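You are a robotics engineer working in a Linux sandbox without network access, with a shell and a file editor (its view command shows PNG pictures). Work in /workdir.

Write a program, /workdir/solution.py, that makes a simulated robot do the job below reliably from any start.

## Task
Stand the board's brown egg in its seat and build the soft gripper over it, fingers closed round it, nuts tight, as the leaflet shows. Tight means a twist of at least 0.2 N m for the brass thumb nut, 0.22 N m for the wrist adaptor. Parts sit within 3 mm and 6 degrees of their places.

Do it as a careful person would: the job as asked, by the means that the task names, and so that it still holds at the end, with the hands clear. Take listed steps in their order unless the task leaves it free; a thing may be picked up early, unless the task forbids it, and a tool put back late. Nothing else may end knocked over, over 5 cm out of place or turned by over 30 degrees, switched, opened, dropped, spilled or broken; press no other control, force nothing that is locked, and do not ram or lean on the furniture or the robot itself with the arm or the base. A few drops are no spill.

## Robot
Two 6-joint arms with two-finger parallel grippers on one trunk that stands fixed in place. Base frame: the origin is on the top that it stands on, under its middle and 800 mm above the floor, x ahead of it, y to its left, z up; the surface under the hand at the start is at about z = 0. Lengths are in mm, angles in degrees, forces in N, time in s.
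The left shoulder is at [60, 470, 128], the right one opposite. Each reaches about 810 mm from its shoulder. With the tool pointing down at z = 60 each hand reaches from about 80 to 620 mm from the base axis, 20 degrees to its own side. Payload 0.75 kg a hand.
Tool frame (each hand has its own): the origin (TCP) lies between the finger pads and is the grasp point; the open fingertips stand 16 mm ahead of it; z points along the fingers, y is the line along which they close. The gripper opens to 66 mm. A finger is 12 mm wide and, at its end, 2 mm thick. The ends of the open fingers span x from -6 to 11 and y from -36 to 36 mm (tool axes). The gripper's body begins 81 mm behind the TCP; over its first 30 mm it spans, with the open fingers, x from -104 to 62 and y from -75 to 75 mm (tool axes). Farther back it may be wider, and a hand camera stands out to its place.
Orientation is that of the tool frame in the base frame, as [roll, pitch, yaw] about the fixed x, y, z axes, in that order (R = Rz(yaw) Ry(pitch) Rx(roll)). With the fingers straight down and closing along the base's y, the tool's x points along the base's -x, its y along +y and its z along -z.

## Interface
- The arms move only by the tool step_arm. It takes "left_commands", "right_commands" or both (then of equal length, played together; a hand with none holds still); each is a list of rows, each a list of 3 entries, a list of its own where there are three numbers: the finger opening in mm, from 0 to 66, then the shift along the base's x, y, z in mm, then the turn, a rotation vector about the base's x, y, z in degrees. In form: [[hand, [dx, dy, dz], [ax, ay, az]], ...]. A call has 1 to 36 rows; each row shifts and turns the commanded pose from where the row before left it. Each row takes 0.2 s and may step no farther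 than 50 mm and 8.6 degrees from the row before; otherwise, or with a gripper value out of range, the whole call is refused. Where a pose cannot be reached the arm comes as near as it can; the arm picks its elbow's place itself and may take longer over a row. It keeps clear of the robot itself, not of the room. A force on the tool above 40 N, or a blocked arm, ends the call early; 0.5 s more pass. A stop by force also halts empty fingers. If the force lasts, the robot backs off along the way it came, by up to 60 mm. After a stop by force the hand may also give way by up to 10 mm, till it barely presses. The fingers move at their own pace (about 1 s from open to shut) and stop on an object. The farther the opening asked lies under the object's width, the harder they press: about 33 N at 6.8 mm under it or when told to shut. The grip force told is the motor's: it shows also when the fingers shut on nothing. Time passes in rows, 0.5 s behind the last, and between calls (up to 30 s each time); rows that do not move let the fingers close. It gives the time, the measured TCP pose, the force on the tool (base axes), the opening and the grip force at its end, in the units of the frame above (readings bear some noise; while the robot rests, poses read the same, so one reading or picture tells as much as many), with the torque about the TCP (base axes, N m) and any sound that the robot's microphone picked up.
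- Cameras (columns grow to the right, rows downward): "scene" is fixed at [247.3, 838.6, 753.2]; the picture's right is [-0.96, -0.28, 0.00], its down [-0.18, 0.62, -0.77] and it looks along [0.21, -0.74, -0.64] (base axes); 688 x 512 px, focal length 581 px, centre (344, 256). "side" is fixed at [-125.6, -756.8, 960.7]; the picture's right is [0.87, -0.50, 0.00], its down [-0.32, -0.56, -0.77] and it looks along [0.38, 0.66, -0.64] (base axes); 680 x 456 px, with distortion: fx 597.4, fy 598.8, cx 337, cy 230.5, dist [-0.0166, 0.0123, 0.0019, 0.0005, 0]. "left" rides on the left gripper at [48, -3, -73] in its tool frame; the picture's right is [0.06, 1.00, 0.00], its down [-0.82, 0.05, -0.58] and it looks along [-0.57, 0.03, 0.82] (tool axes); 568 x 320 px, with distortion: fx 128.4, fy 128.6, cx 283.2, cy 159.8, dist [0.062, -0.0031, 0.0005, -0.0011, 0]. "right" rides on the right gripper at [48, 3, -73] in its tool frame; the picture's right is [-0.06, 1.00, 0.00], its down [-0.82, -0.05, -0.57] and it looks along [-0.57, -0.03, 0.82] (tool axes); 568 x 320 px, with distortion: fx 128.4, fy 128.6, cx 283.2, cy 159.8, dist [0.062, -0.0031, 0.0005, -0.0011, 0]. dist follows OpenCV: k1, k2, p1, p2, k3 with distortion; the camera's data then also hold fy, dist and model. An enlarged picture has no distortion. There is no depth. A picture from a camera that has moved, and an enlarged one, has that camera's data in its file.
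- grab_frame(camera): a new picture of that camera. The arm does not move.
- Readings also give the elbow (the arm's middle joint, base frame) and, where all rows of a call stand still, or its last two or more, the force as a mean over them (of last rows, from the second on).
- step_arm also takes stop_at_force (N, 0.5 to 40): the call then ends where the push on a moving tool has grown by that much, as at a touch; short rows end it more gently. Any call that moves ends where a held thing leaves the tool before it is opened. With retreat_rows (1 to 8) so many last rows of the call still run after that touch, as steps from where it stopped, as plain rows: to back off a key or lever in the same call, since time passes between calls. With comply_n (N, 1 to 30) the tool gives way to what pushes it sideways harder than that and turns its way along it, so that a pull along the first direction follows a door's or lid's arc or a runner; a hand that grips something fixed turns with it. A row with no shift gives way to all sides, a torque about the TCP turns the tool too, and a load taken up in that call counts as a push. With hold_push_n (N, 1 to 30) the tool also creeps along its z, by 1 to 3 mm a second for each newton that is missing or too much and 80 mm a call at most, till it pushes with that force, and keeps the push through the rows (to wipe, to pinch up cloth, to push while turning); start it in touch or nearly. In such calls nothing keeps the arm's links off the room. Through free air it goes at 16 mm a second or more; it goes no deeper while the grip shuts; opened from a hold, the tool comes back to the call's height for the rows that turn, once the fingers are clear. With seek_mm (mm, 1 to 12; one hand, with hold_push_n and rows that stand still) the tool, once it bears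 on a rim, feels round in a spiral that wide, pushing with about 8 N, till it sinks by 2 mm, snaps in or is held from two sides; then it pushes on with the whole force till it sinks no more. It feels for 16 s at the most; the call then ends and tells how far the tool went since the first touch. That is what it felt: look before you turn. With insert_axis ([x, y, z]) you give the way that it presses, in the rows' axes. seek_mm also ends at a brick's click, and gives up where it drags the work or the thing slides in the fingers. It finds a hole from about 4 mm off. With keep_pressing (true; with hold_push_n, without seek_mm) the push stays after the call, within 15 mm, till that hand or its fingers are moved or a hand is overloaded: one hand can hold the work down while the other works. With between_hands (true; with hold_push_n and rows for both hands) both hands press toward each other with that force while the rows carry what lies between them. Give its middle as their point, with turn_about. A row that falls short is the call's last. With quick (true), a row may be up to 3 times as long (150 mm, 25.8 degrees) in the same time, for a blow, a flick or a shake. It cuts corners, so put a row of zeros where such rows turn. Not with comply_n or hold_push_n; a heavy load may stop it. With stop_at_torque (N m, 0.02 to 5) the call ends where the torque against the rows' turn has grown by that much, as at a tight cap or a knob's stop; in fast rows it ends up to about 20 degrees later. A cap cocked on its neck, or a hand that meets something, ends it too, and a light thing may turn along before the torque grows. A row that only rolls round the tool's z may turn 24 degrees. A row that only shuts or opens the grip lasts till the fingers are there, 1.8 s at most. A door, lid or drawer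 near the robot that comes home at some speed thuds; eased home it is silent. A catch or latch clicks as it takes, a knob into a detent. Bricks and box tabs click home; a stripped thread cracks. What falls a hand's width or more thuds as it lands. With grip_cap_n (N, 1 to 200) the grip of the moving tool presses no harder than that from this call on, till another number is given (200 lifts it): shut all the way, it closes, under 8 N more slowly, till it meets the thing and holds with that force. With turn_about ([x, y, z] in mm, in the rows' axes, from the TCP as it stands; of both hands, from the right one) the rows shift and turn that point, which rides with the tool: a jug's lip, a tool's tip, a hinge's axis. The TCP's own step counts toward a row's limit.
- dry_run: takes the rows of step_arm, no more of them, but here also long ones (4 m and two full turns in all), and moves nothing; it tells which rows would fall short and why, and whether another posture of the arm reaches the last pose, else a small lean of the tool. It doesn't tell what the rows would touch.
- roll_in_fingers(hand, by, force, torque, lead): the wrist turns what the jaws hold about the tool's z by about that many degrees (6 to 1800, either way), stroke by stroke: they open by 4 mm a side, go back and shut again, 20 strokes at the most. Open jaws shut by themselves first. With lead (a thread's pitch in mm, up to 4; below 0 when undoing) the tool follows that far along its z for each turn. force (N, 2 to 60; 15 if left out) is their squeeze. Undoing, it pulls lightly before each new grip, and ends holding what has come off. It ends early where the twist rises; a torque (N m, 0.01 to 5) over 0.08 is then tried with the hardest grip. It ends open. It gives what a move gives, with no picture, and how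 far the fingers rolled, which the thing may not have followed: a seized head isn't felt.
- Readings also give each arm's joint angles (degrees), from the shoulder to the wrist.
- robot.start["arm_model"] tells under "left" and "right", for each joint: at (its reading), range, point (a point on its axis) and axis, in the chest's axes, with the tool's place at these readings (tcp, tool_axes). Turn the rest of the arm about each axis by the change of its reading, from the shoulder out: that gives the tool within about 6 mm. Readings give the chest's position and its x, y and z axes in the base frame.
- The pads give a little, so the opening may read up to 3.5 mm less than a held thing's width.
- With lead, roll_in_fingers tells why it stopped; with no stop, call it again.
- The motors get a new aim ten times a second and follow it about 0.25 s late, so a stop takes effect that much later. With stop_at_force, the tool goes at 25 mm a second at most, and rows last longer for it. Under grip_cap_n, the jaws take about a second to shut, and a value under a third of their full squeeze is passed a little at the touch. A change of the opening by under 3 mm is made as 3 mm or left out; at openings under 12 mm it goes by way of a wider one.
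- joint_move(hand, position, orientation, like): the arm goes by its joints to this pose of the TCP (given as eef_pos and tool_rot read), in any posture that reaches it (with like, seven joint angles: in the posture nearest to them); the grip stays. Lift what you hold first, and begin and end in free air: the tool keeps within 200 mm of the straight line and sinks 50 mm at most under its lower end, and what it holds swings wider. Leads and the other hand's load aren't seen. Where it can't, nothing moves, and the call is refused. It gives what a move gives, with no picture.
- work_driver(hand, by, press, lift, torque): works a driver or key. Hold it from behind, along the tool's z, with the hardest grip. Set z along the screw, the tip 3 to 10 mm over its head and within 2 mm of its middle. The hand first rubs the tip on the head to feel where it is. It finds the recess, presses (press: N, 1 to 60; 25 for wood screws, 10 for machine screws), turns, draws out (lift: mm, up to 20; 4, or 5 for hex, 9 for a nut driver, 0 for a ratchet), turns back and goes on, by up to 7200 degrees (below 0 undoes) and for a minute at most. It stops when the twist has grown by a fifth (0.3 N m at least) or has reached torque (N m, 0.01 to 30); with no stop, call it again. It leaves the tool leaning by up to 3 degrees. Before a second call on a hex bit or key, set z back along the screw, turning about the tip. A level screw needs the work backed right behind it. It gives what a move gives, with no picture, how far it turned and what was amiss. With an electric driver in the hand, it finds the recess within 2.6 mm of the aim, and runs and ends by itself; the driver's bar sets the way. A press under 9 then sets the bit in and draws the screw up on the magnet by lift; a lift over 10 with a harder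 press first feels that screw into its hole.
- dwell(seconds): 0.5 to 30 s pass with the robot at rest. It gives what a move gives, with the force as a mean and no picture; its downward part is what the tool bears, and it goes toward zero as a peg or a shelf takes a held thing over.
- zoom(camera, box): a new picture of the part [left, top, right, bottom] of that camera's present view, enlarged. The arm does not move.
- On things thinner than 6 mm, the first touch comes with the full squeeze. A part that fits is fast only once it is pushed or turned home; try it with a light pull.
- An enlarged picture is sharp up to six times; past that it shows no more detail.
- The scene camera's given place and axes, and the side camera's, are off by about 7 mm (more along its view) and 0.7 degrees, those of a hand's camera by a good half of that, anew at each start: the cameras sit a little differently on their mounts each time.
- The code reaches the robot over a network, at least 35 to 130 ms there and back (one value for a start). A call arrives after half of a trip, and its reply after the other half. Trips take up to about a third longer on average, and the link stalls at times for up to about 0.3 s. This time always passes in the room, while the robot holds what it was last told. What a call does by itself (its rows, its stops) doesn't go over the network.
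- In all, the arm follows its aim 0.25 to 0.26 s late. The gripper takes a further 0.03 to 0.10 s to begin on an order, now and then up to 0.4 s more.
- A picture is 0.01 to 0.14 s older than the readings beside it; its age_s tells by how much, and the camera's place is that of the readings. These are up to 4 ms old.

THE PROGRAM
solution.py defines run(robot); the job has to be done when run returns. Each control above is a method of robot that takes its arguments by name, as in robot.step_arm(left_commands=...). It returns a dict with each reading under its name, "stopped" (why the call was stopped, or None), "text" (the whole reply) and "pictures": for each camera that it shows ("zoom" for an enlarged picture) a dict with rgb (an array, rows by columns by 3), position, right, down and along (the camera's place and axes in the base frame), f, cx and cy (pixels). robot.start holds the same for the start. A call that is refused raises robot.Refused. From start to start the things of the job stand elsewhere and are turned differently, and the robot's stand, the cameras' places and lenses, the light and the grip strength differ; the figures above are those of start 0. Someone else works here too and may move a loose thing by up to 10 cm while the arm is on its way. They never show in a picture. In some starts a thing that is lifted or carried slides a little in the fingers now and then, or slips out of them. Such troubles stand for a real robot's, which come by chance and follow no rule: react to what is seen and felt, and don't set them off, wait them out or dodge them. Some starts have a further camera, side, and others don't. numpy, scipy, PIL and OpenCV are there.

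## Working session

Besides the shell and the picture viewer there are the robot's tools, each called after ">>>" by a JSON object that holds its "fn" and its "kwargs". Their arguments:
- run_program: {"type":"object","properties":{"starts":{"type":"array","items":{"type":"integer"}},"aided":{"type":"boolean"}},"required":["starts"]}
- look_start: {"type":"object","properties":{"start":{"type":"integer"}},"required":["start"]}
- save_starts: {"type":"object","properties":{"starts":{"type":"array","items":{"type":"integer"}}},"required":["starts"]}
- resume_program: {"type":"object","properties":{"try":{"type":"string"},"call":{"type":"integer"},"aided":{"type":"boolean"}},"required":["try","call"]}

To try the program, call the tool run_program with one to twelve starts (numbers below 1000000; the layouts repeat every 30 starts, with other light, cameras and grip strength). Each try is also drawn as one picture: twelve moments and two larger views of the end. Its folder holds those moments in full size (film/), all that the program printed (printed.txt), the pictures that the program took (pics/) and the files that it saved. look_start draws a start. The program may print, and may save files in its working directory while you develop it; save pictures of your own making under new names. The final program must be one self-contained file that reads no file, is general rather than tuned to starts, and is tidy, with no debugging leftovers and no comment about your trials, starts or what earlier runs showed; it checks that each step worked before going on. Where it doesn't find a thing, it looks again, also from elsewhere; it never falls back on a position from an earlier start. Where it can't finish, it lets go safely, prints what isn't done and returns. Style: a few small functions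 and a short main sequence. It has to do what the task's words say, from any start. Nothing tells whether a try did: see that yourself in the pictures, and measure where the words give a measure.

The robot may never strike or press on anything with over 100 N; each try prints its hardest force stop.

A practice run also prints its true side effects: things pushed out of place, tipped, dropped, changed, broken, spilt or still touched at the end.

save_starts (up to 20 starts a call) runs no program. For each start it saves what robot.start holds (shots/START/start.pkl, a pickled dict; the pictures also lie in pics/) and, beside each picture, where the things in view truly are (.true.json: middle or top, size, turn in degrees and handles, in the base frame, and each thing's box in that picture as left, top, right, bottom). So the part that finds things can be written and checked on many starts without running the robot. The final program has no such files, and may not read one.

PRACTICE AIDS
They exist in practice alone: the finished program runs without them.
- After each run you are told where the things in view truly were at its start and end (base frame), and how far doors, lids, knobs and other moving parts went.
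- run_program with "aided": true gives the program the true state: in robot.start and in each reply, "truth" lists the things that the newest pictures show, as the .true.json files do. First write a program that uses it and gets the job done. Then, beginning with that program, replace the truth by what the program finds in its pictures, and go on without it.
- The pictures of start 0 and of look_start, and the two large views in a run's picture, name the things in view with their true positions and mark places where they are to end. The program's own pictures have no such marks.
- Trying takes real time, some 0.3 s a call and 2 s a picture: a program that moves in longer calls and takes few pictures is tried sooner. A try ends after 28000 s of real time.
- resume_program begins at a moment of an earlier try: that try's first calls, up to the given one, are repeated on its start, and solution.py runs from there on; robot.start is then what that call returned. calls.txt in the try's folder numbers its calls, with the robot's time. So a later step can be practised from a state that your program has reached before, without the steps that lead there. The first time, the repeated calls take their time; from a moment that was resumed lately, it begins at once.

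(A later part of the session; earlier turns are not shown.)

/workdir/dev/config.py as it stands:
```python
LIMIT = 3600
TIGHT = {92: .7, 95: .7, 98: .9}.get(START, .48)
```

```bash
cd /workdir; cat dev/hooks.py dev/r_job.py dev/sum.sh; cat build.py
```

```text
# ---- development aids
import pickle, os, time as _time
def overlay(view, items, scale=1, colour=(0,255,0)):
    im = cv2.resize(view.rgb, None, fx=scale, fy=scale, interpolation=cv2.INTER_CUBIC)
    for k,(shape, T, owner) in enumerate(items):
        uv = np.round((view.marks(shape, T, owner).pixels + .5) * scale - .5).astype(int)
        im[uv[:,1].clip(0,im.shape[0]-1), uv[:,0].clip(0,im.shape[1]-1)] = colour[k] if isinstance(colour,list) else colour
    return im
class Fake:
    def __init__(s, start): s.start = start
import sys, io
_G = globals()
class _P(pickle.Pickler):
    def persistent_id(s, o):
        if isinstance(o, Shape):
            for k, v in _G.items():
                if v is o and k.isupper(): return k
        if type(o).__name__ == 'Kind':
            return 'KIND:' + o.name
        if o is _G.get('_ROBOT', _P): return 'ROBOT'
class _U(pickle.Unpickler):
    def persistent_load(s, k):
        if k.startswith('KIND:'): return KINDS[k[5:]]
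        return _G.get('_ROBOT') if k == 'ROBOT' else _G[k]
    def find_class(s, m, n):
        if m == 'SOL': return _G[n]
        return super().find_class(m, n)
def _vget(s):
    d = dict(s.__dict__); d['image'] = None; d['maps'] = {}; d['rgb'] = cv2.imencode('.png', s.rgb)[1]; return d
def _vset(s, d):
    s.__dict__.update(d); s.rgb = cv2.imdecode(s.rgb, 1); s.image = cv2.GaussianBlur(np.sqrt(s.rgb.astype(np.float32) + 4) * 16, (0, 0), .8)
View.__getstate__, View.__setstate__ = _vget, _vset
import types
_M = sys.modules['SOL'] = types.ModuleType('SOL')
for _k, _v in list(_G.items()):
    if isinstance(_v, type) and _v.__module__ in (View.__module__, 'SOL') and not _k.startswith('_'):
        setattr(_M, _k, _v)
for _v in list(vars(_M).values()):
    if isinstance(_v, type): _v.__module__ = 'SOL'
def save(obj, name):
    with open(name, 'wb') as f: _P(f).dump(obj)
def load(name):
    with open(name, 'rb') as f: return _U(f).load()
np.set_printoptions(suppress=True, linewidth=190, precision=1)
_LOG = []
def log(*a):
    if not _LOG: _LOG.append(open('log.txt', 'a'))
    _LOG[0].write(' '.join(map(str, a)) + '\n'); _LOG[0].flush()
WALL = {}; _KEYS = set(); _T0 = _time.time()
class Spy:
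    """Counts calls and keeps the last reply."""
    def __init__(s, robot, n=0): s.r, s.n, s.start, s.Refused, s.last, s.time = robot, n, robot.start, robot.Refused, None, 0
    def __getattr__(s, k):
        def call(**kw):
            t = _time.time(); r = getattr(s.r, k)(**kw); w = WALL.setdefault(k, [0, 0, 0]); w[0] += 1; w[1] += _time.time() - t; w[2] += r.get('time', s.time) - (s.time or r.get('time', 0)); s.n += 1; s.last = r; s.time = r.get('time', s.time)
            if r.get('truth'): s.__dict__['truth'] = r['truth']
            for key in r:
                if key not in _KEYS: _KEYS.add(key); s.n > 12 and log('   KEY', s.n, key, str(r[key])[:100])
                if 'sound' in key or 'heard' in key: log('   SOUND', s.n, key, r[key])
            if 'truth' not in k and k == 'step_arm' and not any('sound' in key or 'heard' in key for key in r):
                for line in r.get('text', '').split('\n'):
                    if any(w in line for w in ('crack', 'thud', 'click', 'heard', 'sound')): log('   SOUND', s.n, line[:150])
            return r
        return call
_send = Arm.send
def _spied_send(s, path, *a, **k):
    q0 = s.q.copy(); r = _send(s, path, *a, **k); goal = np.reshape(path, (-1, 6))[-1]
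    if r or abs(goal - s.q).max() > 4.5 or _G.get('VERBOSE', 0) > 2:
        log('   send', s.robot.n, s.name, len(np.reshape(path, (-1, 6))), 'rows from', q0, 'to', goal, 'miss', s.q - goal, 'F', s.force, r, s.robot.last['text'][:400].replace('\n', ' | ') if abs(goal - s.q).max() > 5 else '')
    return r
Arm.send = _spied_send
def shot(view, things, tag=''):
    im = overlay(view, [(t.shape, t.world(), t) for t in things], colour=[(255,0,255)] * (len(things) - 1) + [(0,255,0)])
    n = _G['_ROBOT'].n
    os.makedirs('o', exist_ok=True); cv2.imwrite('o/%04d_%s.jpg' % (n, tag), im[..., ::-1])
_observe = Cell.observe
_FITS = []
def _spied_observe(s, thing, view, least=.5, pushes=(0,)):
    d = np.sqrt(np.diag(s.belief.doubt(thing, view.camera)).clip(0)); del _FITS[:]
    r = _observe(s, thing, view, least, pushes)
    if _G.get('_ROBOT') is not None:
        name = thing.kind.name if hasattr(thing, 'kind') else 'stand' if thing is s.stand else 'board' if thing is s.board else 'station' if thing is s.station else 'jaws'
        minor = name in ('station', 'jaws'); loosepart = hasattr(thing, 'kind') and not thing.placed
        if (_FITS or loosepart) and (_G.get('VERBOSE', 0) > minor or not r and not minor):
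            log('   see', s.robot.n, view.camera.name, name, r, ' / '.join('score %.2f seen %d sur %.0f' % (f.score, f.seen, surprise(f, D)) for f, D in _FITS), 'step', _FITS and _FITS[-1][0].step, 'doubt', d)
        if _FITS and not minor and (name not in ('stand', 'board') and loosepart or r is False or len(_FITS) > 1 and r) or _G.get('VERBOSE', 0) > 1 and name == 'station':
            shot(view, [t for t in s.things() if t is not thing and name != 'station' and _G.get('VERBOSE')] + [thing], name + ('' if r else '_NO' if r is False else '_hid'))
    return r
Cell.observe = _spied_observe
_track = track
def track(shape, start, doubt, *a, **k):
    _FITS.append((_track(shape, start, doubt, *a, **k), doubt)); return _FITS[-1][0]
_endwise = endwise
def endwise(part, views):
    r = _endwise(part, views)
    if np.isfinite(r) and _G.get('_ROBOT') is not None: log('    endwise', part.kind.name, len(views), '%.1f' % r)
    return r
_identify = identify
def identify(shape, poses, centre, views, *a):
    r = _identify(shape, poses, centre, views, *a)
    if _G.get('_CONFIRMING'):
        log('    identify', [k.name for k in KINDS.values() if k.shape is shape], len(poses), 'evidence %.1f score %.2f like %.2f' % (r[0], r[1].score, r[2]), 'at', move(inv(CELL.board.world()) @ r[1].pose, shape.middle), 'tilt %.0f' % angle(r[1].pose[:3, 2], Z))
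        _CONFIRMING[:] = [views, _CONFIRMING[1] + [(r, shape)]]
    return r
_confirm = confirm
def confirm(cell, part):
    _G['_CONFIRMING'] = [[], []]
    try: return _confirm(cell, part)
    finally:
        views, found = _G.pop('_CONFIRMING')
        if found:
            (_, f, _), shape = max(found, key=lambda x: x[0][0]); os.makedirs('o', exist_ok=True)
            for i, v in enumerate(views):
                cv2.imwrite('o/%04d_confirm%d_%s.jpg' % (cell.robot.n, i, part.kind.name), overlay(v, [(shape, part.world() if part.sure else f.pose, part)])[..., ::-1])
            save((cell, (part, views)), 'cf_%d.pkl' % cell.robot.n)
def _wrap(name, show=None):
    f = _G[name]
    def g(*a, **k):
        r = _G['_ROBOT']; n, t = r.n, _time.process_time()
        part = [x.kind.name for x in a if isinstance(x, Part)]
        try: out = f(*a, **k)
        except Setback as e:
            log(name, *part, 'calls %d-%d' % (n, r.n), 'SETBACK', e)
            if isinstance(a[0], Cell) and not os.path.exists('ck_%d.pkl' % r.n): save((a[0], None), 'ck_%d.pkl' % r.n)
            raise
        log(name, *part, 'calls %d-%d t %.0f cpu %.1f' % (n, r.n, r.time, _time.process_time() - t), show(out, *a) if show else '')
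        return out
    _G[name] = g
def _where(c, p): return '%s tilt %.0f' % (move(inv(c.board.world()), p.centre()), angle(p.world()[:3, 2], Z))
def spy_on():
    _wrap('confirm', lambda o, c, p: _where(c, p))
    _wrap('easiest', lambda o, c, p, w: '%s %s %s theta %.0f tilt %.0f rest %s' % (o[3].kind.name, _where(c, o[3]), o[0].name, angle(o[1][:3, 2], -Z), angle((o[3].world() @ o[1])[:3, 2], -Z), None if o[2] is w else twist(o[2].way[-1])))
    for n in ('put_down', 'insert', 'slide', 'nestle', 'screw', 'inspect', 'unload', 'recover', 'draw_out'): _wrap(n)
    _wrap('pick', lambda o, c, p, a, g: 'back %d width %.1f off %s' % (o, a.width, twist(p.local @ g)))
    _wrap('bring'); _wrap('release')
    _wrap('look_round', lambda o, c, *a: '; '.join(p.kind.name + ' ' + _where(c, p) for p in c.parts[3:] if not p.placed))
def checkpoint(c, extra=None):
    save((c, extra), 'ck_%d.pkl' % c.robot.n); log('CHECKPOINT', c.robot.n, 't %.0f wall %.0f cpu %.0f' % (c.robot.time, _time.time() - _T0, _time.process_time()), {k: [round(x) for x in v] for k, v in WALL.items()})
def start(robot):
    """A fresh cell, or the one named in dev/resume.txt."""
    path = open('/workdir/dev/resume.txt').read().split()
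    robot = _G['_ROBOT'] = Spy(robot); spy_on()
    if 'pictures' in robot.start and robot.start.get('time', 1) == 0:
        c = _G['CELL'] = Cell(robot); begin(c); checkpoint(c); return c, None
    robot.n = int(path[1]); c, extra = load('/workdir/runs/%s/ck_%s.pkl' % tuple(path))
    c.begun = True; _G['CELL'] = c
    for p in c.parts:
        if not isinstance(p.shape, Squashed): p.shape = p.kind.shape
    return c, extra
def state(arm, goal=None, tag=''):
    e = twist(inv(goal) @ arm.world() @ arm.load.local) if goal is not None else twist(arm.world())
    log('   ', tag, arm.robot.n, 'err', e, 'F', arm.force, 'T', arm.torque.round(2).tolist(), 'w %.1f' % arm.width, arm.robot.last.get('stopped'))
def first(c, name): return [p for p in c.parts if p.kind.name == name and not p.placed]

_snap = Cell.snap
def _spied_snap(s, camera, centre=None, radius=None):
    v = _snap(s, camera, centre, radius)
    if _G.get('RECORD') is not None:
        RECORD.append(dict(n=s.robot.n, camera=camera.name, view=v, q=[a.q.copy() for a in s.arms], width=[a.width for a in s.arms], whole=centre is None))
    return v
Cell.snap = _spied_snap

_press = Arm.push
def _spied_press(s, axis, force, *a, **k):
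    before, t = s.world(), s.robot.time
    r = _press(s, axis, force, *a, **k); seek = k; L = s.robot.last
    log('    press', s.robot.n, force, seek, 'went', (s.world() - before)[:3, 3], 'err', twist(inv(_G['GOAL']) @ s.load.world()) if s.load and 'GOAL' in _G else '', 'F', s.force, 'mean', L.get(s.name + '_mean force'), 'w %.1f t %.1f' % (s.width, s.robot.time - t), (r or '')[17:110])
    return r
Arm.push = _spied_press
_align = align
def align(cell, arm, site, *a, **k):
    n = cell.robot.n; _align(cell, arm, site, *a, **k); _G['GOAL'] = site.world()[-1]
    log('    align %d-%d' % (n, cell.robot.n), arm.error(arm.load.local, site.world()[-2]), 'doubt', np.sqrt(np.diag(cell.belief.doubt(arm.load, site.base)).clip(0)))
_watch, _fit = watch, fit
def watch(cell, arm, site, camera=None):
    r = _watch(cell, arm, site, camera)
    if arm.load.kind.name == 'finger': log('    watch', cell.robot.n, camera and camera.name, r, arm.error(arm.load.local, site.world()[-1]), 'F', arm.force, 'stand', twist(cell.stand.local))
    return r
_holds, _inspect = Site.holds, inspect
def _spied_holds(s, part):
    r = _holds(s, part)
    if norm(s.gap(part)) < 25 and _G.get('_ROBOT') is not None: log('    holds', _G['_ROBOT'].n, r, 'short %.1f' % s.shortfall(part), 'misfit %.1f mm %.1f deg' % s.misfit(part))
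    return r
Site.holds = _spied_holds
def inspect(cell, part, site):
    try: return _inspect(cell, part, site)
    finally: log('    misfit %.1f mm %.1f deg' % site.misfit(part), twist(inv(site.matching(part).world()[-1]) @ part.world()), 'doubt', np.sqrt(np.diag(cell.belief.doubt(part, part.parent)).clip(0)), 'stand', twist(cell.stand.local)[[0, 1, 5]], 'board', twist(cell.board.local)[[0, 1, 5]])
def fit(cell, name, base, way, *a, **k):
    count = _G.setdefault('COUNT', {}); count[name] = count.get(name, 0) + 1
    done = [p for p in cell.parts if p.placed and p.kind.name == name]
    if name in _G.get('SKIP', ()): return
    if len(done) >= count[name]:
        return min(done, key=lambda p: norm((inv(base.world()) @ p.world())[:2, 3] - way[-1][:2, 3]))
    log('FIT', name, count[name]); r = _fit(cell, name, base, way, *a, **k); checkpoint(cell); return r
def report(c, part, base, goal):
    e = twist(inv(base.world() @ goal) @ part.world())
    log('  REPORT', part.kind.name, e[:3], 'tilt %.1f' % angle((base.world() @ goal)[:3, 2], part.world()[:3, 2]), 'turn', e[3:], 'doubt', np.sqrt(np.diag(c.belief.doubt(part, base)).clip(0)))
def view_from(c, folder, k):
    import json, glob
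    f = glob.glob('/workdir/runs/%s/pics/%03d_*.png' % (folder, k))[0]
    p = json.load(open(f[:-3] + 'json')); p['rgb'] = cv2.imread(f)[..., ::-1].copy(); v = View(p)
    best = None
    for arm in c.arms:
        q = joint_angles(arm.shoulder, arm.side, v.told @ inv(arm.camera.mounts[0]))
        if arm.name in p.get('camera', p.get('of', 'left')): arm.q = q; return c.stamp(v, arm.camera)

_enter = enter
def enter(arm, site, *a, **k):
    start, axis = site.world()[-2], site.axis()
    c0 = arm.correct; trail = []
    def spy(*a, **k):
        r = c0(*a, **k); e = twist(inv(start) @ arm.load.world()); trail.append('%.1f,%.1f,%.1f|%.0f' % (*e[:3], arm.bearing(axis))); return r
    arm.correct = spy
    try: r = _enter(arm, site, *a, **k)
    finally: del arm.correct
    log('    enter', r, '  '.join(trail)); return r

_wind, _tighten, _best = wind, tighten, best_stroke
_TRAIL = []
def _tq(arm, S):
    e = (inv(S) @ arm.world() @ pose(at=PINCH))[:3, 3]
    return '[%.1f,%.1f,%.1f F%.0f,%.0f,%.0f T%.2f/%.2f w%.1f]' % (*e, *arm.force, -arm.torque @ arm.reading[:3, 2], arm.torque[2], arm.width)
def wind(arm, held, axis, *a, **k):
    c = _G['CELL']; S = c.board.world() @ _G['HOME'] if 'HOME' in _G else axis
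    t0 = _tq(arm, axis); r = _wind(arm, held, axis, *a, **k); e = inv(axis) @ arm.world() @ held
    log('    wind', arm.robot.n, 't %.0f' % arm.robot.time, t0, '->', _tq(arm, axis), 'tilt %.1f' % angle(e[:3, 2], Z), 'stand', twist(c.stand.local)[[0, 1, 5]], 'h %.1f' % (inv(c.stand.world()) @ axis)[2, 3], (r or '')[17:70]); return r
def tighten(arm, axis, *a, **k):
    s0 = arm.follow; trail = []
    def spy(*a, **k):
        r = s0(*a, **k); trail.append(_tq(arm, axis)); return r
    arm.follow = spy
    try: r = _tighten(arm, axis, *a, **k)
    finally: del arm.follow
    log('    tighten', arm.robot.n, r, ' '.join(trail)); return r
def best_stroke(cell, arm, part):
    r = _best(cell, arm, part); log('    stroke', arm.name, 'worth %.1f lean %.0f angle %.0f' % (r[0], angle(r[1][0, :3, 2], -Z) if len(r[1]) else 0, STEP * (len(r[1]) - 1))); return r
def last_view(c, folder, arm):
    """The enlarged picture that was taken nearest to where the arm stands."""
    import json, glob
    at = (arm.reading @ arm.camera.mounts[0])[:3, 3]
    f = min(glob.glob('/workdir/runs/%s/pics/*zoom.json' % folder), key=lambda f: norm(json.load(open(f))['position'] - at))
    p = json.load(open(f)); p['rgb'] = cv2.imread(f[:-4] + 'png')[..., ::-1].copy()
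    return c.stamp(View(p), arm.camera)

_JOB = {'egg seat': 'seat', 'test egg': 'egg', 'gripper palm': 'palm', 'seal ring': 'ring', 'air manifold': 'manifold', 'brass thumb nut': 'nut', 'wrist adaptor': 'adaptor', 'inlet coupling': 'coupling', 'bellows finger': 'finger', 'trial stand': 'stand'}
def log_truth(cell, tag='', only=None):
    things = cell.robot.__dict__.get('truth')
    if not things: return
    if isinstance(things, dict): things = things.get('things', [])
    things = [t for t in things if t.get('name') in _JOB]; o = cell.stand.world()[:3, 3] * (1, 1, 0)
    for t in things:
        if t['name'] == 'trial stand': o = (np.array(t['centre']) - move(about(Z, t['yaw']), 16 * X)) * (1, 1, 0)
    log('    TRUTH', tag, '; '.join('%s %s y%d t%d' % (_JOB[t['name']], (np.array(t['centre']) - o * (t['name'] != 'trial stand')).round().astype(int).tolist(), t['yaw'], t.get('tilt', 0)) for t in things if norm((np.array(t['centre']) - o)[:2]) < 110 or _JOB[t['name']] == only))
_inspect2, _confirm2, _pinch = inspect, confirm, pinch
def inspect(cell, part, site):
    try: return _inspect2(cell, part, site)
    finally: log_truth(cell, 'inspect')
_lead, _bearing = Arm.lead, Arm.bearing
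def _spied_lead(s, held, goals, *a, **k):
    seen = []
    s.bearing = lambda axis: seen.append(_bearing(s, axis)) or seen[-1]
    try: return _lead(s, held, goals, *a, **k)
    finally:
        del s.bearing
        if max(seen, default=0) > 5: log('    lead', s.robot.n, s.name, 'bearing', np.array(seen), 'F', s.force, 'q', s.q)
Arm.lead = _spied_lead
def pinch(part, arm, grip, *a):
    n = arm.robot.n
    try: return _pinch(part, arm, grip, *a)
    finally:
        if not a: log('    pinch %d-%d' % (n, arm.robot.n), arm.error(inv(grip), part.world()), 'w %.1f' % arm.width, 'q', arm.q)
VERBOSE = 1; TRIES = 3; SKIP = (); LIMIT = 9999
START = int(''.join(ch for ch in os.getcwd().split('/')[-1].replace('mock', 'start').split('start')[-1].split('_')[0] if ch.isdigit()) or 0)
exec(open('/workdir/dev/config.py').read())
class TimeUp(BaseException): pass
_print = print
def print(*a):
    import traceback
    log('PRINT', _G['_ROBOT'].n, *a)
    if sys.exc_info()[0] not in (None, Setback): log('CRASH', traceback.format_exc())
    elif sys.exc_info()[0]: log('    at', ' > '.join(f.name for f in traceback.extract_tb(sys.exc_info()[2]) if f.name not in ('g', 'spy') and f.name[0] != '_')); log_truth(CELL, 'setback')
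_fit2 = fit
def fit(cell, name, base, *a, **k):
    if base is None: return
    try: return _fit2(cell, name, base, *a, **k)
    except Setback as e:
        log('FAILED', e)
        if name == 'palm': raise
_play = Arm.play
def _limited(s, *a, **k):
    if s.robot.time > _G.setdefault('T0', s.robot.time) + LIMIT: raise TimeUp
    r = _play(s, *a, **k)
    if r and 'seek_mm' not in k and 'stop_at_torque' not in k: log('   STOP', s.robot.n, r[:200])
    return r
Arm.play = _limited
def run(robot):
    try:
        c, _ = start(robot); build(c)
    except TimeUp: log('TIME UP')
    except Setback as e: log('ENDED', e)
    except Exception:
        import traceback; log('CRASH', traceback.format_exc())
    checkpoint(CELL)
for d in /workdir/runs/$1*; do echo "== $(basename $d)"; grep -E "^(FIT|PRINT|FAILED|ENDED|TIME|CRASH|   STOP)" $d/log.txt | sed 's/Once more: //; s/^FIT //; s/^PRINT/!/' | cut -c1-110 | tr '\n' ';'; echo; grep CHECKPOINT $d/log.txt | tail -1; done
import glob,sys,os
here=os.path.dirname(os.path.abspath(__file__))
code=''.join(open(f).read() for f in sorted(glob.glob(here+'/src/[a-z]_*.py'))).rstrip()+'\n'
open(here+'/dev/sol.py','w').write(code)
if len(sys.argv)>1:
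    extra=''.join('\n\n'+open(here+'/dev/'+f).read() for f in sys.argv[1:] if f!='final')
    open(here+'/solution.py','w').write(code+extra)
```

```bash
cd /workdir; sh dev/sum.sh 047; cat src/a_geometry.py | sed -n 1,134p
```

```text
== 047_start100
seat 1;egg 1;palm 1;nut 1;! 375 the fingers missed the nut.;! 389 the nut is not where it was seen.;! 485 the fingers missed the nut.;FAILED the nut is not fitted;nut 2;! 648 the nut does not go home.;! 855 the nut does not go home.;! 1080 the nut does not go home.;FAILED the nut is not fitted;nut 3;! 1294 the nut does not go home.;! 1407 the left hand met something.;! 1435 the left hand met something.;FAILED the nut is not fitted;finger 1;   STOP 1514 stopped in row 29 (right hand): the force on the tool passed its limit at 40 N (the readings are ;! 1514 the right arm met something.;! 1523 the finger has slipped.;! 1576 the finger has slipped.;FAILED the right hand met something;finger 2;! 1603 the finger is not where it was seen.;! 1621 the right hand met something.;! 1674 the left hand met something.;FAILED the left hand met something;finger 3;   STOP 1685 stopped in row 3 (left hand): the force on the tool passed its limit at 40 N (the readings are fr;! 1685 the left arm met something.;   STOP 1694 stopped in row 4 (left hand): the force on the tool passed its limit at 40 N (the readings are fr;! 1694 the left hand met something.;! 1728 the finger is not where it was seen.;FAILED the finger is not fitted;manifold 1;   STOP 1736 stopped in row 2 (left hand): the force on the tool passed its limit at 50 N (the readings are fr;! 1736 the left arm met something.;! 1757 the manifold is not where it was seen.;   STOP 1783 stopped in row 3 (left hand): the force on the tool passed its limit at 44 N (the readings are fr;! 1783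 the left arm met something.;FAILED the manifold is not fitted;adaptor 1;   STOP 1789 stopped in row 3 (left hand): the arm was blocked (hand on something outside); the commanded pose;! 1789 the left arm met something.;! 1812 the adaptor is not where it was seen.;! 2027 the adaptor does not go home.;   STOP 2041 stopped in row 3 (right hand): the force on the tool passed its limit at 44 N (the readings are f;FAILED the right arm met something;
CHECKPOINT 2041 t 2788 wall 6106 cpu 1064 {'step_arm': [1393, 3313, 2774], 'grab_frame': [237, 317, 0], 'zoom': [411, 801, 0]}
== 047_start101
seat 1;egg 1;palm 1;nut 1;nut 2;nut 3;finger 1;finger 2;! 1192 the fingers missed the finger.;! 1217 the fingers missed the finger.;! 1269 the right hand met something.;CRASH Traceback (most recent call last):;
CHECKPOINT 1284 t 1576 wall 3038 cpu 199 {'step_arm': [944, 2179, 1561], 'grab_frame': [99, 85, 0], 'zoom': [241, 231, 0]}
== 047_start103
seat 1;egg 1;palm 1;nut 1;! 285 the nut is not where it was.;! 295 the nut is not where it was seen.;nut 2;nut 3;finger 1;finger 2;finger 3;ring 1;ring 2;ring 3;! 1230 there is no room round the ring.;manifold 1;adaptor 1;coupling 1;! 1510 there is no room round the coupling.;! 1520 no hand gets at the coupling.;! 1524 no hand gets at the coupling.;FAILED the coupling is not fitted;
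CHECKPOINT 1528 t 1823 wall 3595 cpu 261 {'step_arm': [1032, 2523, 1809], 'grab_frame': [156, 128, 0], 'zoom': [340, 326, 0]}
== 047_start112
seat 1;egg 1;palm 1;nut 1;nut 2;nut 3;finger 1;finger 2;finger 3;ring 1;ring 2;! 1408 the ring is not where it was seen.;ring 3;! 1535 the ring is not where it was.;! 1589 the left hand met something.;! 1725 the ring does not sit right.;FAILED the ring is not fitted;manifold 1;! 1854 the manifold does not go home.;! 1996 the manifold does not go home.;! 2190 the manifold does not go home.;FAILED the manifold is not fitted;adaptor 1;coupling 1;! 2399 the coupling is not where it was seen.;! 2420 the coupling is not where it was seen.;! 2474 no coupling is to be seen.;FAILED the coupling is not fitted;
CHECKPOINT 2478 t 2858 wall 5616 cpu 369 {'step_arm': [1731, 4141, 2844], 'grab_frame': [208, 162, 0], 'zoom': [539, 542, 0]}
== 047_start115
seat 1;egg 1;palm 1;nut 1;nut 2;nut 3;finger 1;finger 2;finger 3;ring 1;ring 2;ring 3;manifold 1;! 1519 the manifold does not sit right.;! 1565 the manifold does not sit right.;! 1617 the manifold does not sit right.;FAILED the manifold is not fitted;adaptor 1;! 1627 the adaptor is not where it was seen.;coupling 1;
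CHECKPOINT 1903 t 2447 wall 4683 cpu 321 {'step_arm': [1309, 3388, 2431], 'grab_frame': [179, 146, 0], 'zoom': [415, 422, 0]}
== 047_start119
seat 1;egg 1;! 138 the left hand met something.;palm 1;nut 1;nut 2;nut 3;finger 1;finger 2;! 1062 the finger does not sit right.;finger 3;ring 1;ring 2;ring 3;manifold 1;! 1519 the manifold does not sit right.;! 1568 the manifold does not sit right.;! 1618 the manifold does not sit right.;FAILED the manifold is not fitted;adaptor 1;coupling 1;! 1845 the coupling does not sit right.;! 1896 the coupling does not sit right.;
CHECKPOINT 1937 t 2422 wall 4533 cpu 290 {'step_arm': [1339, 3258, 2407], 'grab_frame': [188, 153, 0], 'zoom': [410, 411, 0]}
== 047_start90
seat 1;! 221 the seat does not come into a useful grip.;egg 1;palm 1;nut 1;nut 2;nut 3;finger 1;! 1080 the right hand met something.;! 1088 the right hand met something.;! 1097 the right hand met something.;FAILED the right hand met something;finger 2;   STOP 1108 stopped in row 5 (right hand): the force on the tool passed its limit at 40 N (the readings are f;! 1108 the right arm met something.;! 1117 the right hand met something.;! 1126 the right hand met something.;FAILED the right hand met something;finger 3;! 1139 the finger is not where it was.;! 1150 the finger is not where it was seen.;! 1164 the finger is not where it was.;FAILED the finger is not fitted;manifold 1;adaptor 1;! 1244 the adaptor is not where it was seen.;! 1304 the adaptor is not where it was seen.;! 1322 the adaptor is not where it was seen.;FAILED the adaptor is not fitted;
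CHECKPOINT 1326 t 1920 wall 3692 cpu 365 {'step_arm': [907, 2417, 1906], 'grab_frame': [156, 174, 0], 'zoom': [263, 290, 0]}
== 047_start92
seat 1;egg 1;palm 1;nut 1;nut 2;   STOP 1403 stopped in row 1 (left hand): the held thing left the tool; the commanded pose is now the measure;! 1409 the fingers missed the nut.;! 1523 the left hand met something.;! 1557 the left hand met something.;FAILED the left hand met something;nut 3;! 1573 the left hand met something.;! 1582 the left hand met something.;! 1591 the left hand met something.;   STOP 1597 stopped in row 1 (left hand): the force on the tool passed its limit at 40 N (the readings are fr;FAILED the left hand met something;finger 1;   STOP 1600 stopped in row 5 (left hand): the held thing left the tool; the commanded pose is now the measure;! 1600 the left arm met something.;! 1721 the finger does not sit right.;finger 2;! 1929 the right hand met something.;CRASH Traceback (most recent call last):;
CHECKPOINT 1945 t 2101 wall 4554 cpu 319 {'step_arm': [1564, 3347, 2086], 'grab_frame': [93, 87, 0], 'zoom': [288, 360, 0]}
== 047_start95
seat 1;egg 1;palm 1;nut 1;nut 2;nut 3;finger 1;finger 2;finger 3;! 2164 the finger does not go into its slot.;CRASH Traceback (most recent call last):;
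CHECKPOINT 2180 t 2409 wall 4763 cpu 283 {'step_arm': [1735, 3537, 2394], 'grab_frame': [84, 75, 0], 'zoom': [361, 426, 0]}
== 047_start97
seat 1;egg 1;palm 1;nut 1;! 292 the nut is not where it was.;nut 2;! 523 the nut is not where it was seen.;nut 3;finger 1;finger 2;finger 3;ring 1;! 1544 the ring has slipped.;ring 2;! 1761 the ring does not sit right.;! 1771 the ring is not where it was seen.;! 1849 the ring has slipped.;FAILED the ring is not fitted;ring 3;manifold 1;! 2030 the manifold does not sit right.;! 2087 the manifold does not sit right.;! 2130 the manifold does not sit right.;FAILED the manifold is not fitted;adaptor 1;! 2331 the adaptor does not sit right.;! 2385 the adaptor does not sit right.;! 2429 the adaptor does not sit right.;FAILED the adaptor is not fitted;
CHECKPOINT 2433 t 2705 wall 5383 cpu 353 {'step_arm': [1723, 3910, 2690], 'grab_frame': [211, 162, 0], 'zoom': [499, 477, 0]}
== 047_start98
seat 1;! 183 the seat does not go home.;! 287 the seat does not sit right.;egg 1;palm 1;nut 1;! 993 the fingers missed the nut.;! 1913 the nut does not get tight.;! 3153 the nut does not get tight.;FAILED the nut is not fitted;nut 2;! 3188 the left hand met something.;! 3197 the left hand met something.;   STOP 3205 stopped in row 12 (left hand): the held thing left the tool; the commanded pose is now the measur;! 3205 the left hand met something.;FAILED the nut is not fitted;nut 3;TIME UP;
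CHECKPOINT 3483 t 3600 wall 8570 cpu 288 {'step_arm': [3055, 7457, 3585], 'grab_frame': [109, 115, 0], 'zoom': [319, 303, 0]}
== 047_start99
seat 1;egg 1;palm 1;nut 1;nut 2;nut 3;! 762 the left hand met something.;finger 1;finger 2;finger 3;ring 1;ring 2;ring 3;manifold 1;adaptor 1;coupling 1;! 1752 the coupling is not where it was seen.;
CHECKPOINT 1838 t 2291 wall 4400 cpu 291 {'step_arm': [1308, 3226, 2276], 'grab_frame': [144, 107, 0], 'zoom': [386, 360, 0]}
"""Builds the soft gripper on its trial stand, round the board's egg.

Every thing is a small model of edges and convex solids. The models are fitted to the edges in the camera
pictures, and one Kalman filter keeps the places of the things together with the errors of arms and cameras.
Lengths are in mm, angles in degrees, and poses are 4 x 4 matrices, often stacked.
"""
from collections import namedtuple
from functools import lru_cache
from itertools import islice

import cv2
import numpy as np
from scipy.sparse.csgraph import dijkstra
from scipy.spatial import ConvexHull
from scipy.spatial.transform import Rotation

cv2.setNumThreads(1)
X, Y, Z = np.eye(3)
norm = np.linalg.norm


class Setback(Exception):
    """A step did not work out. It may be tried again."""


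# ---------------------------------------------------------------------------------------------- geometry

def unit(v):
    return v / np.maximum(norm(v, axis=-1, keepdims=True), 1e-12)


def angle(a, b):
    return np.degrees(np.arccos(np.clip((unit(a) * unit(b)).sum(-1), -1, 1)))


def frame(axes, at):
    T = np.zeros(np.broadcast_shapes(np.shape(axes)[:-2], np.shape(at)[:-1]) + (4, 4))
    T[..., :3, :3], T[..., :3, 3], T[..., 3, 3] = axes, at, 1
    return T


def pose(turn=(0, 0, 0), at=(0, 0, 0)):
    """The pose with this rotation vector and this origin."""
    axes = Rotation.from_rotvec(np.reshape(turn, (-1, 3)), degrees=True).as_matrix()
    return frame(axes.reshape(np.shape(turn) + (3,)), at)


def about(axis, degrees):
    return pose(np.multiply.outer(degrees, axis))


def along(axis, distance):
    return frame(np.eye(3), np.multiply.outer(distance, axis))


def inv(T):
    axes = T[..., :3, :3].swapaxes(-1, -2)
    return frame(axes, -(axes @ T[..., :3, 3:])[..., 0])


def move(T, points):
    if np.ndim(points) == 1:
        return T[..., :3, :3] @ points + T[..., :3, 3]
    return points @ T[..., :3, :3].swapaxes(-1, -2) + T[..., None, :3, 3]


def twist(T):
    """Origin and rotation vector of a pose, as six numbers."""
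    turn = Rotation.from_matrix(T[..., :3, :3].reshape(-1, 3, 3)).as_rotvec(degrees=True)
    return np.concatenate([T[..., :3, 3], turn.reshape(T.shape[:-2] + (3,))], -1)


def untwist(six):
    return pose(six[..., 3:], six[..., :3])


def adjoint(T):
    """Carries a small twist from the frame T to the frame that T is given in."""
    axes = T[:3, :3]
    return np.block([[axes, np.radians(np.cross(T[:3, 3], axes.T).T)], [np.zeros((3, 3)), axes]])


def swing(a, b):
    """The smallest turn that takes direction a to direction b."""
    return pose(unit(np.cross(a, b) + 1e-9 * X) * np.expand_dims(angle(a, b), -1))


def pivot(point, T):
    """The motion T, carried out about a point."""
    return pose(at=point) @ T @ pose(at=-np.asarray(point))


def spread(*sigmas):
    return np.diag(np.square(np.hstack(sigmas)).astype(float))


def combine(a, b):
    """All products of two stacks of poses."""
    return (a.reshape(-1, 1, 4, 4) @ b.reshape(1, -1, 4, 4)).reshape(-1, 4, 4)


def directions(count):
    """Up, down, and directions spread evenly between."""
    k = np.arange(count)
    return move(about(Z, 137.5 * k) @ about(Y, np.degrees(np.arccos(1 - 2 * k / (count - 1)))), Z)


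def arc(radius, first=0, last=330, at=(0, 0), step=30):
    a = np.radians(np.linspace(first, last, int(np.ceil(abs(last - first) / step)) + 1))
    return np.c_[np.cos(a), np.sin(a)] * radius + at


def turned(outline, degrees):
    return np.asarray(outline, float) @ about(Z, degrees)[:2, :2].T


def thrice(outline):
    return np.vstack([turned(outline, a) for a in (0, 120, 240)])


def rect(x0, x1, y0, y1):
    return np.array([[x0, y0], [x1, y0], [x1, y1], [x0, y1]], float)


def grid(area, step, z=0):
    """Points all over a rect."""
    xs, ys = (np.arange(a, b, step) for a, b in zip(area[0], area[2]))
    return np.stack(np.meshgrid(xs, ys, z, indexing='ij'), -1).reshape(-1, 3)


def within(area, points):
    return ((points[..., :2] > area[0]) & (points[..., :2] < area[2])).all(-1)
```

```bash
cd /workdir; sed -n 100,244p src/b_shapes.py
```

```text
        return np.bincount(i[hit], minlength=len(points)) > 0

    def outline(self, eye):
        """Points on the edges and contours that the eye sees, with outward normals and seen lengths."""
        points, tangents, outward = np.split(self.edges[:, :9], 3, 1)
        across = np.cross(tangents, unit(points - eye))
        across *= np.where((across * outward).sum(1) < 0, -1, 1)[:, None]
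        found = [(points, unit(across), self.edges[:, 9] * norm(across, axis=1), outward)]
        x, y, radius, z, nr, nz, length = self.rounds.T
        cos = (nr * radius + nz * (z - eye[2])) / np.maximum(nr * np.hypot(eye[0] - x, eye[1] - y), 1e-9)
        seen = abs(cos) < .995
        for side in (1, -1):
            a = np.arctan2(eye[1] - y, eye[0] - x) + side * np.arccos(np.clip(cos, -1, 1))
            c, s = np.cos(a), np.sin(a)
            points, normals = np.c_[x + radius * c, y + radius * s, z], np.c_[nr * c, nr * s, nz]
            lengths = length * norm(np.cross(np.c_[-nz * c, -nz * s, nr], unit(points - eye)), axis=1)
            found.append((points[seen], normals[seen], lengths[seen], normals[seen]))
        points, normals, lengths, outward = map(np.concatenate, zip(*found))
        seen = ~self.hides(points + .25 * outward, eye)
        return points[seen], normals[seen], lengths[seen]


class Squashed(Shape):
    """A soft shape, pressed to a share of its width across a direction."""

    def __init__(self, shape, across, share):
        vars(self).update(vars(shape))
        self.press = np.eye(3) - (1 - share) * np.outer(across, across)

    def outline(self, eye):
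        undo = np.linalg.inv(self.press)
        points, normals, lengths = super().outline(undo @ eye)
        return points @ self.press, unit(normals @ undo), lengths


class Ovoid(Shape):
    """One smooth body of revolution. Its contour tells how it is turned about the line of sight, but no other turn."""

    def vagueness(self, eye):
        return loose(pose(at=self.middle) @ swing(Z, eye - self.middle), .1, (40, 40, .5))

    def outline(self, eye):
        normals = move(swing(Z, eye - self.middle) @ about(Z, np.arange(0, 360, 2.5)), X)
        for _ in range(3):
            radius, z = (np.interp(normals[:, 2], self.rounds[:, 5], self.rounds[:, k]) for k in (2, 3))
            points = np.c_[radius[:, None] * unit(normals[:, :2]), z]
            normals = unit(np.cross(np.cross(eye - points, normals), eye - points))
        return points, normals, norm(points - np.roll(points, 1, 0), axis=1)


POSTS = thrice([(70, 0)])
RACK_SLOTS = [(100, y) for y in (-256, -200, -144)]
SPARE_EGG = (-61, 358)
BOARD_EDGE, FOAM_EDGE, EGG_REST = rect(-115, 144.5, -300, 300), rect(-122, 298, -307, 404), (-80.3, 258)


def add_board(shape):
    """The board with its rack, egg rest and mat. The origin lies on the board, under the middle of the stand."""
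    shape.plate(BOARD_EDGE, -8, 0).plate(FOAM_EDGE, -23, -8).plate(rect(120, 126, -285, -115), 0, 122, 'metal')
    shape.circle(23, 14, (1, 1), EGG_REST).hole(19, 14, 1, EGG_REST)
    for a in range(0, 360, 60):
        shape.block(np.r_[arc(23, a, a + 60), arc(21, a, a + 60, step=60)] + EGG_REST, 0, 14, 'metal')
    ends = [-285] + [y + side for _, y in RACK_SLOTS for side in (-11.25, 11.25)] + [-115]
    for a, b in zip(ends[::2], ends[1::2]):
        shape.plate(rect(74, 120, a, b), 116, 122, 'metal')
    return shape


def add_stand(shape):
    foot = np.vstack([arc(18, 0, 345, post, 15) for post in POSTS] + [arc(56, 0, 345, step=15)])
    shape.plate(foot[ConvexHull(foot).vertices], 0, 12, 'metal').pin(4.8, 12, 22, 'metal')
    for post in POSTS:
        shape.rod(8, 12, 152, 'metal', post).pin(4, 152, 174, 'metal', post)
    return shape


def egg_shape():
    a = np.linspace(.01, np.pi - .01, 120)
    up = -np.cos(a)
    profile = np.c_[21.5 * np.sin(a) * (1 - .09 * up - .02 * up * up), 28.5 * (1 + up)]
    return Ovoid(9).lathe(profile, 'shell', rims=()).done()


def palm_shape():
    shape, tine = Shape(1.5), np.array([(32, -16), (56, -16), (56, -10.5), (52, -6.5), (28.8, -6.5)])
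    fork = turned(np.vstack([tine, tine[::-1] * (1, -1)]), 60)
    shape.rim(thrice(np.vstack([arc(12, -90, 90, (70, 0), 20), arc(35.8, 19.6, 33.4), fork,
                                arc(35.8, 86.6, 100.4)])), 0, 8).block(arc(28.8), 0, 8, 'white')
    for a, post in zip((0, 120, 240), POSTS):
        shape.block(turned([*arc(12, -90, 90, (70, 0), 45), (0, 12), (0, -12)], a), 0, 8, 'white')
        shape.hole(4.6, 8, 1, post)
        for side in (1, -1):
            shape.block(turned(np.r_[tine[1:4], [(15, -6.5), (15, -16)]] * (1, side), a + 60), 0, 8, 'white')
    return shape.rod(9, 8, 32, 'white').pin(4, 32, 58).done(6)


def manifold_shape():
    shape = Shape(1.5).block(arc(22), 0, 12, 'white').hole(4.8, 12, 1)
    shape.rim(thrice(np.vstack([arc(11, -90, 90, (40, 0), 20), arc(22, 30, 90, step=15)])), 0, 12)
    for a in (0, 120, 240):
        shape.block(turned([*arc(11, -90, 90, (40, 0), 45), (0, 11), (0, -11)], a), 0, 12, 'white')
        shape.hole(5.1, 12, 1, turned((40, 0), a))
    return shape.done()


def finger_shape():
    """The head, barb and flange of a bellows finger. The bellows hang below and curl toward -x."""
    shape = Shape().plate(rect(-10.7, 10.7, -13.5, 13.5), 0, 16, 'white').pin(4, 16, 35, 'brass', taper=(1.5, 3))
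    shape.plate(rect(-10.3, 10.3, -9.7, 9.7), -17, -9.5, 'white').block(rect(-10, 10, -6, 6), -9.5, 0)
    spine = [(0, -17), (0, -40), (-2, -63), (-6, -86), (-12, -107)]
    for ends in zip(spine, spine[1:]):
        shape.solid([(x + dx, y, z) for x, z in ends for dx in (-9, 10) for y in (-10, 10)], 'white')
    return shape.done(8)


@lru_cache(64)
def jaws_shape(opening):
    """The two fingers of a hand in the tool frame, with the parts of the hand that its camera sees."""
    shape = Shape()
    for side in (1, -1):
        def place(*points):
            return (np.array(points, float) + (0, opening / 2, 0)) * (1, side, 1)
        near, far, heel, back, root = place((9.03, -.1, 15.25), (-.81, -.1, 15.25), (9.03, 1.6, 15.25),
                                            (21.01, 27.74, -44), (-26.32, 7.11, -55))
        shape.line(near, far, (0, -side, 1)).line(near, heel, (1, 0, 1))
        shape.line(heel, back, (1, side, .5)).line(far, root, (-1, -side, 0))
        shape.solid([near, far, heel, far + heel - near, back, root, *place((22, 5.5, -44), (-26, 23, -55))],
                    'black')
        shape.solid(place(*[(x, y, z) for x, z in arc(10.8, 0, 345, (17.83, -51.81), 15) for y in (6, 45)]))
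        shape.solid(place(*[(x, y, z) for x in (-26, 20) for y in (7, 45) for z in (-50, -80)]))
    return shape.block(rect(-60, 25, -90, 90), -90, -70).done()


BOARD, STAND = add_board(Shape(3)).done(), add_stand(Shape(2)).done()
STATION = add_stand(add_board(Shape(4))).done()
EGG, PALM, MANIFOLD, FINGER = egg_shape(), palm_shape(), manifold_shape(), finger_shape()
SEAT = Shape().rod(17.9, 0, 27.9, 'black').hole(16.5, 27.9, 1).hole(5.2, 0, -1).done()
SEAT_FOOT = Shape().block(arc(17.9), 0, 27.9).hole(5.2, 0, -1).done()
NUT = Shape(.7).rod(7.95, .2, 5.3, 'brass').rod(12.7, 5.3, 14.8, 'brass').hole(4.45, 14.8, 1).hole(4.45, .2, -1).done()
RING = Shape(.5).rod(8, .3, 9.7, 'blue').hole(4.35, 9.7, 1).hole(4.35, .3, -1).done()
ADAPTOR = Shape().rod(21, .3, 17.5, 'metal').rod(20.2, 17.5, 29.8, 'metal', rims=(-1,)).rod(6.85, 29.8, 32.7, 'brass')
ADAPTOR = ADAPTOR.pin(3.45, 32.7, 44.7, 'brass', taper=(1, 2)).hole(4.4, .3, -1).done(16)
COUPLING = Shape(.6).rod(7.4, .3, 13.7, 'metal').rod(7.9, 13.7, 25.6, 'blue').hole(4.65, .3, -1).done(18)
```

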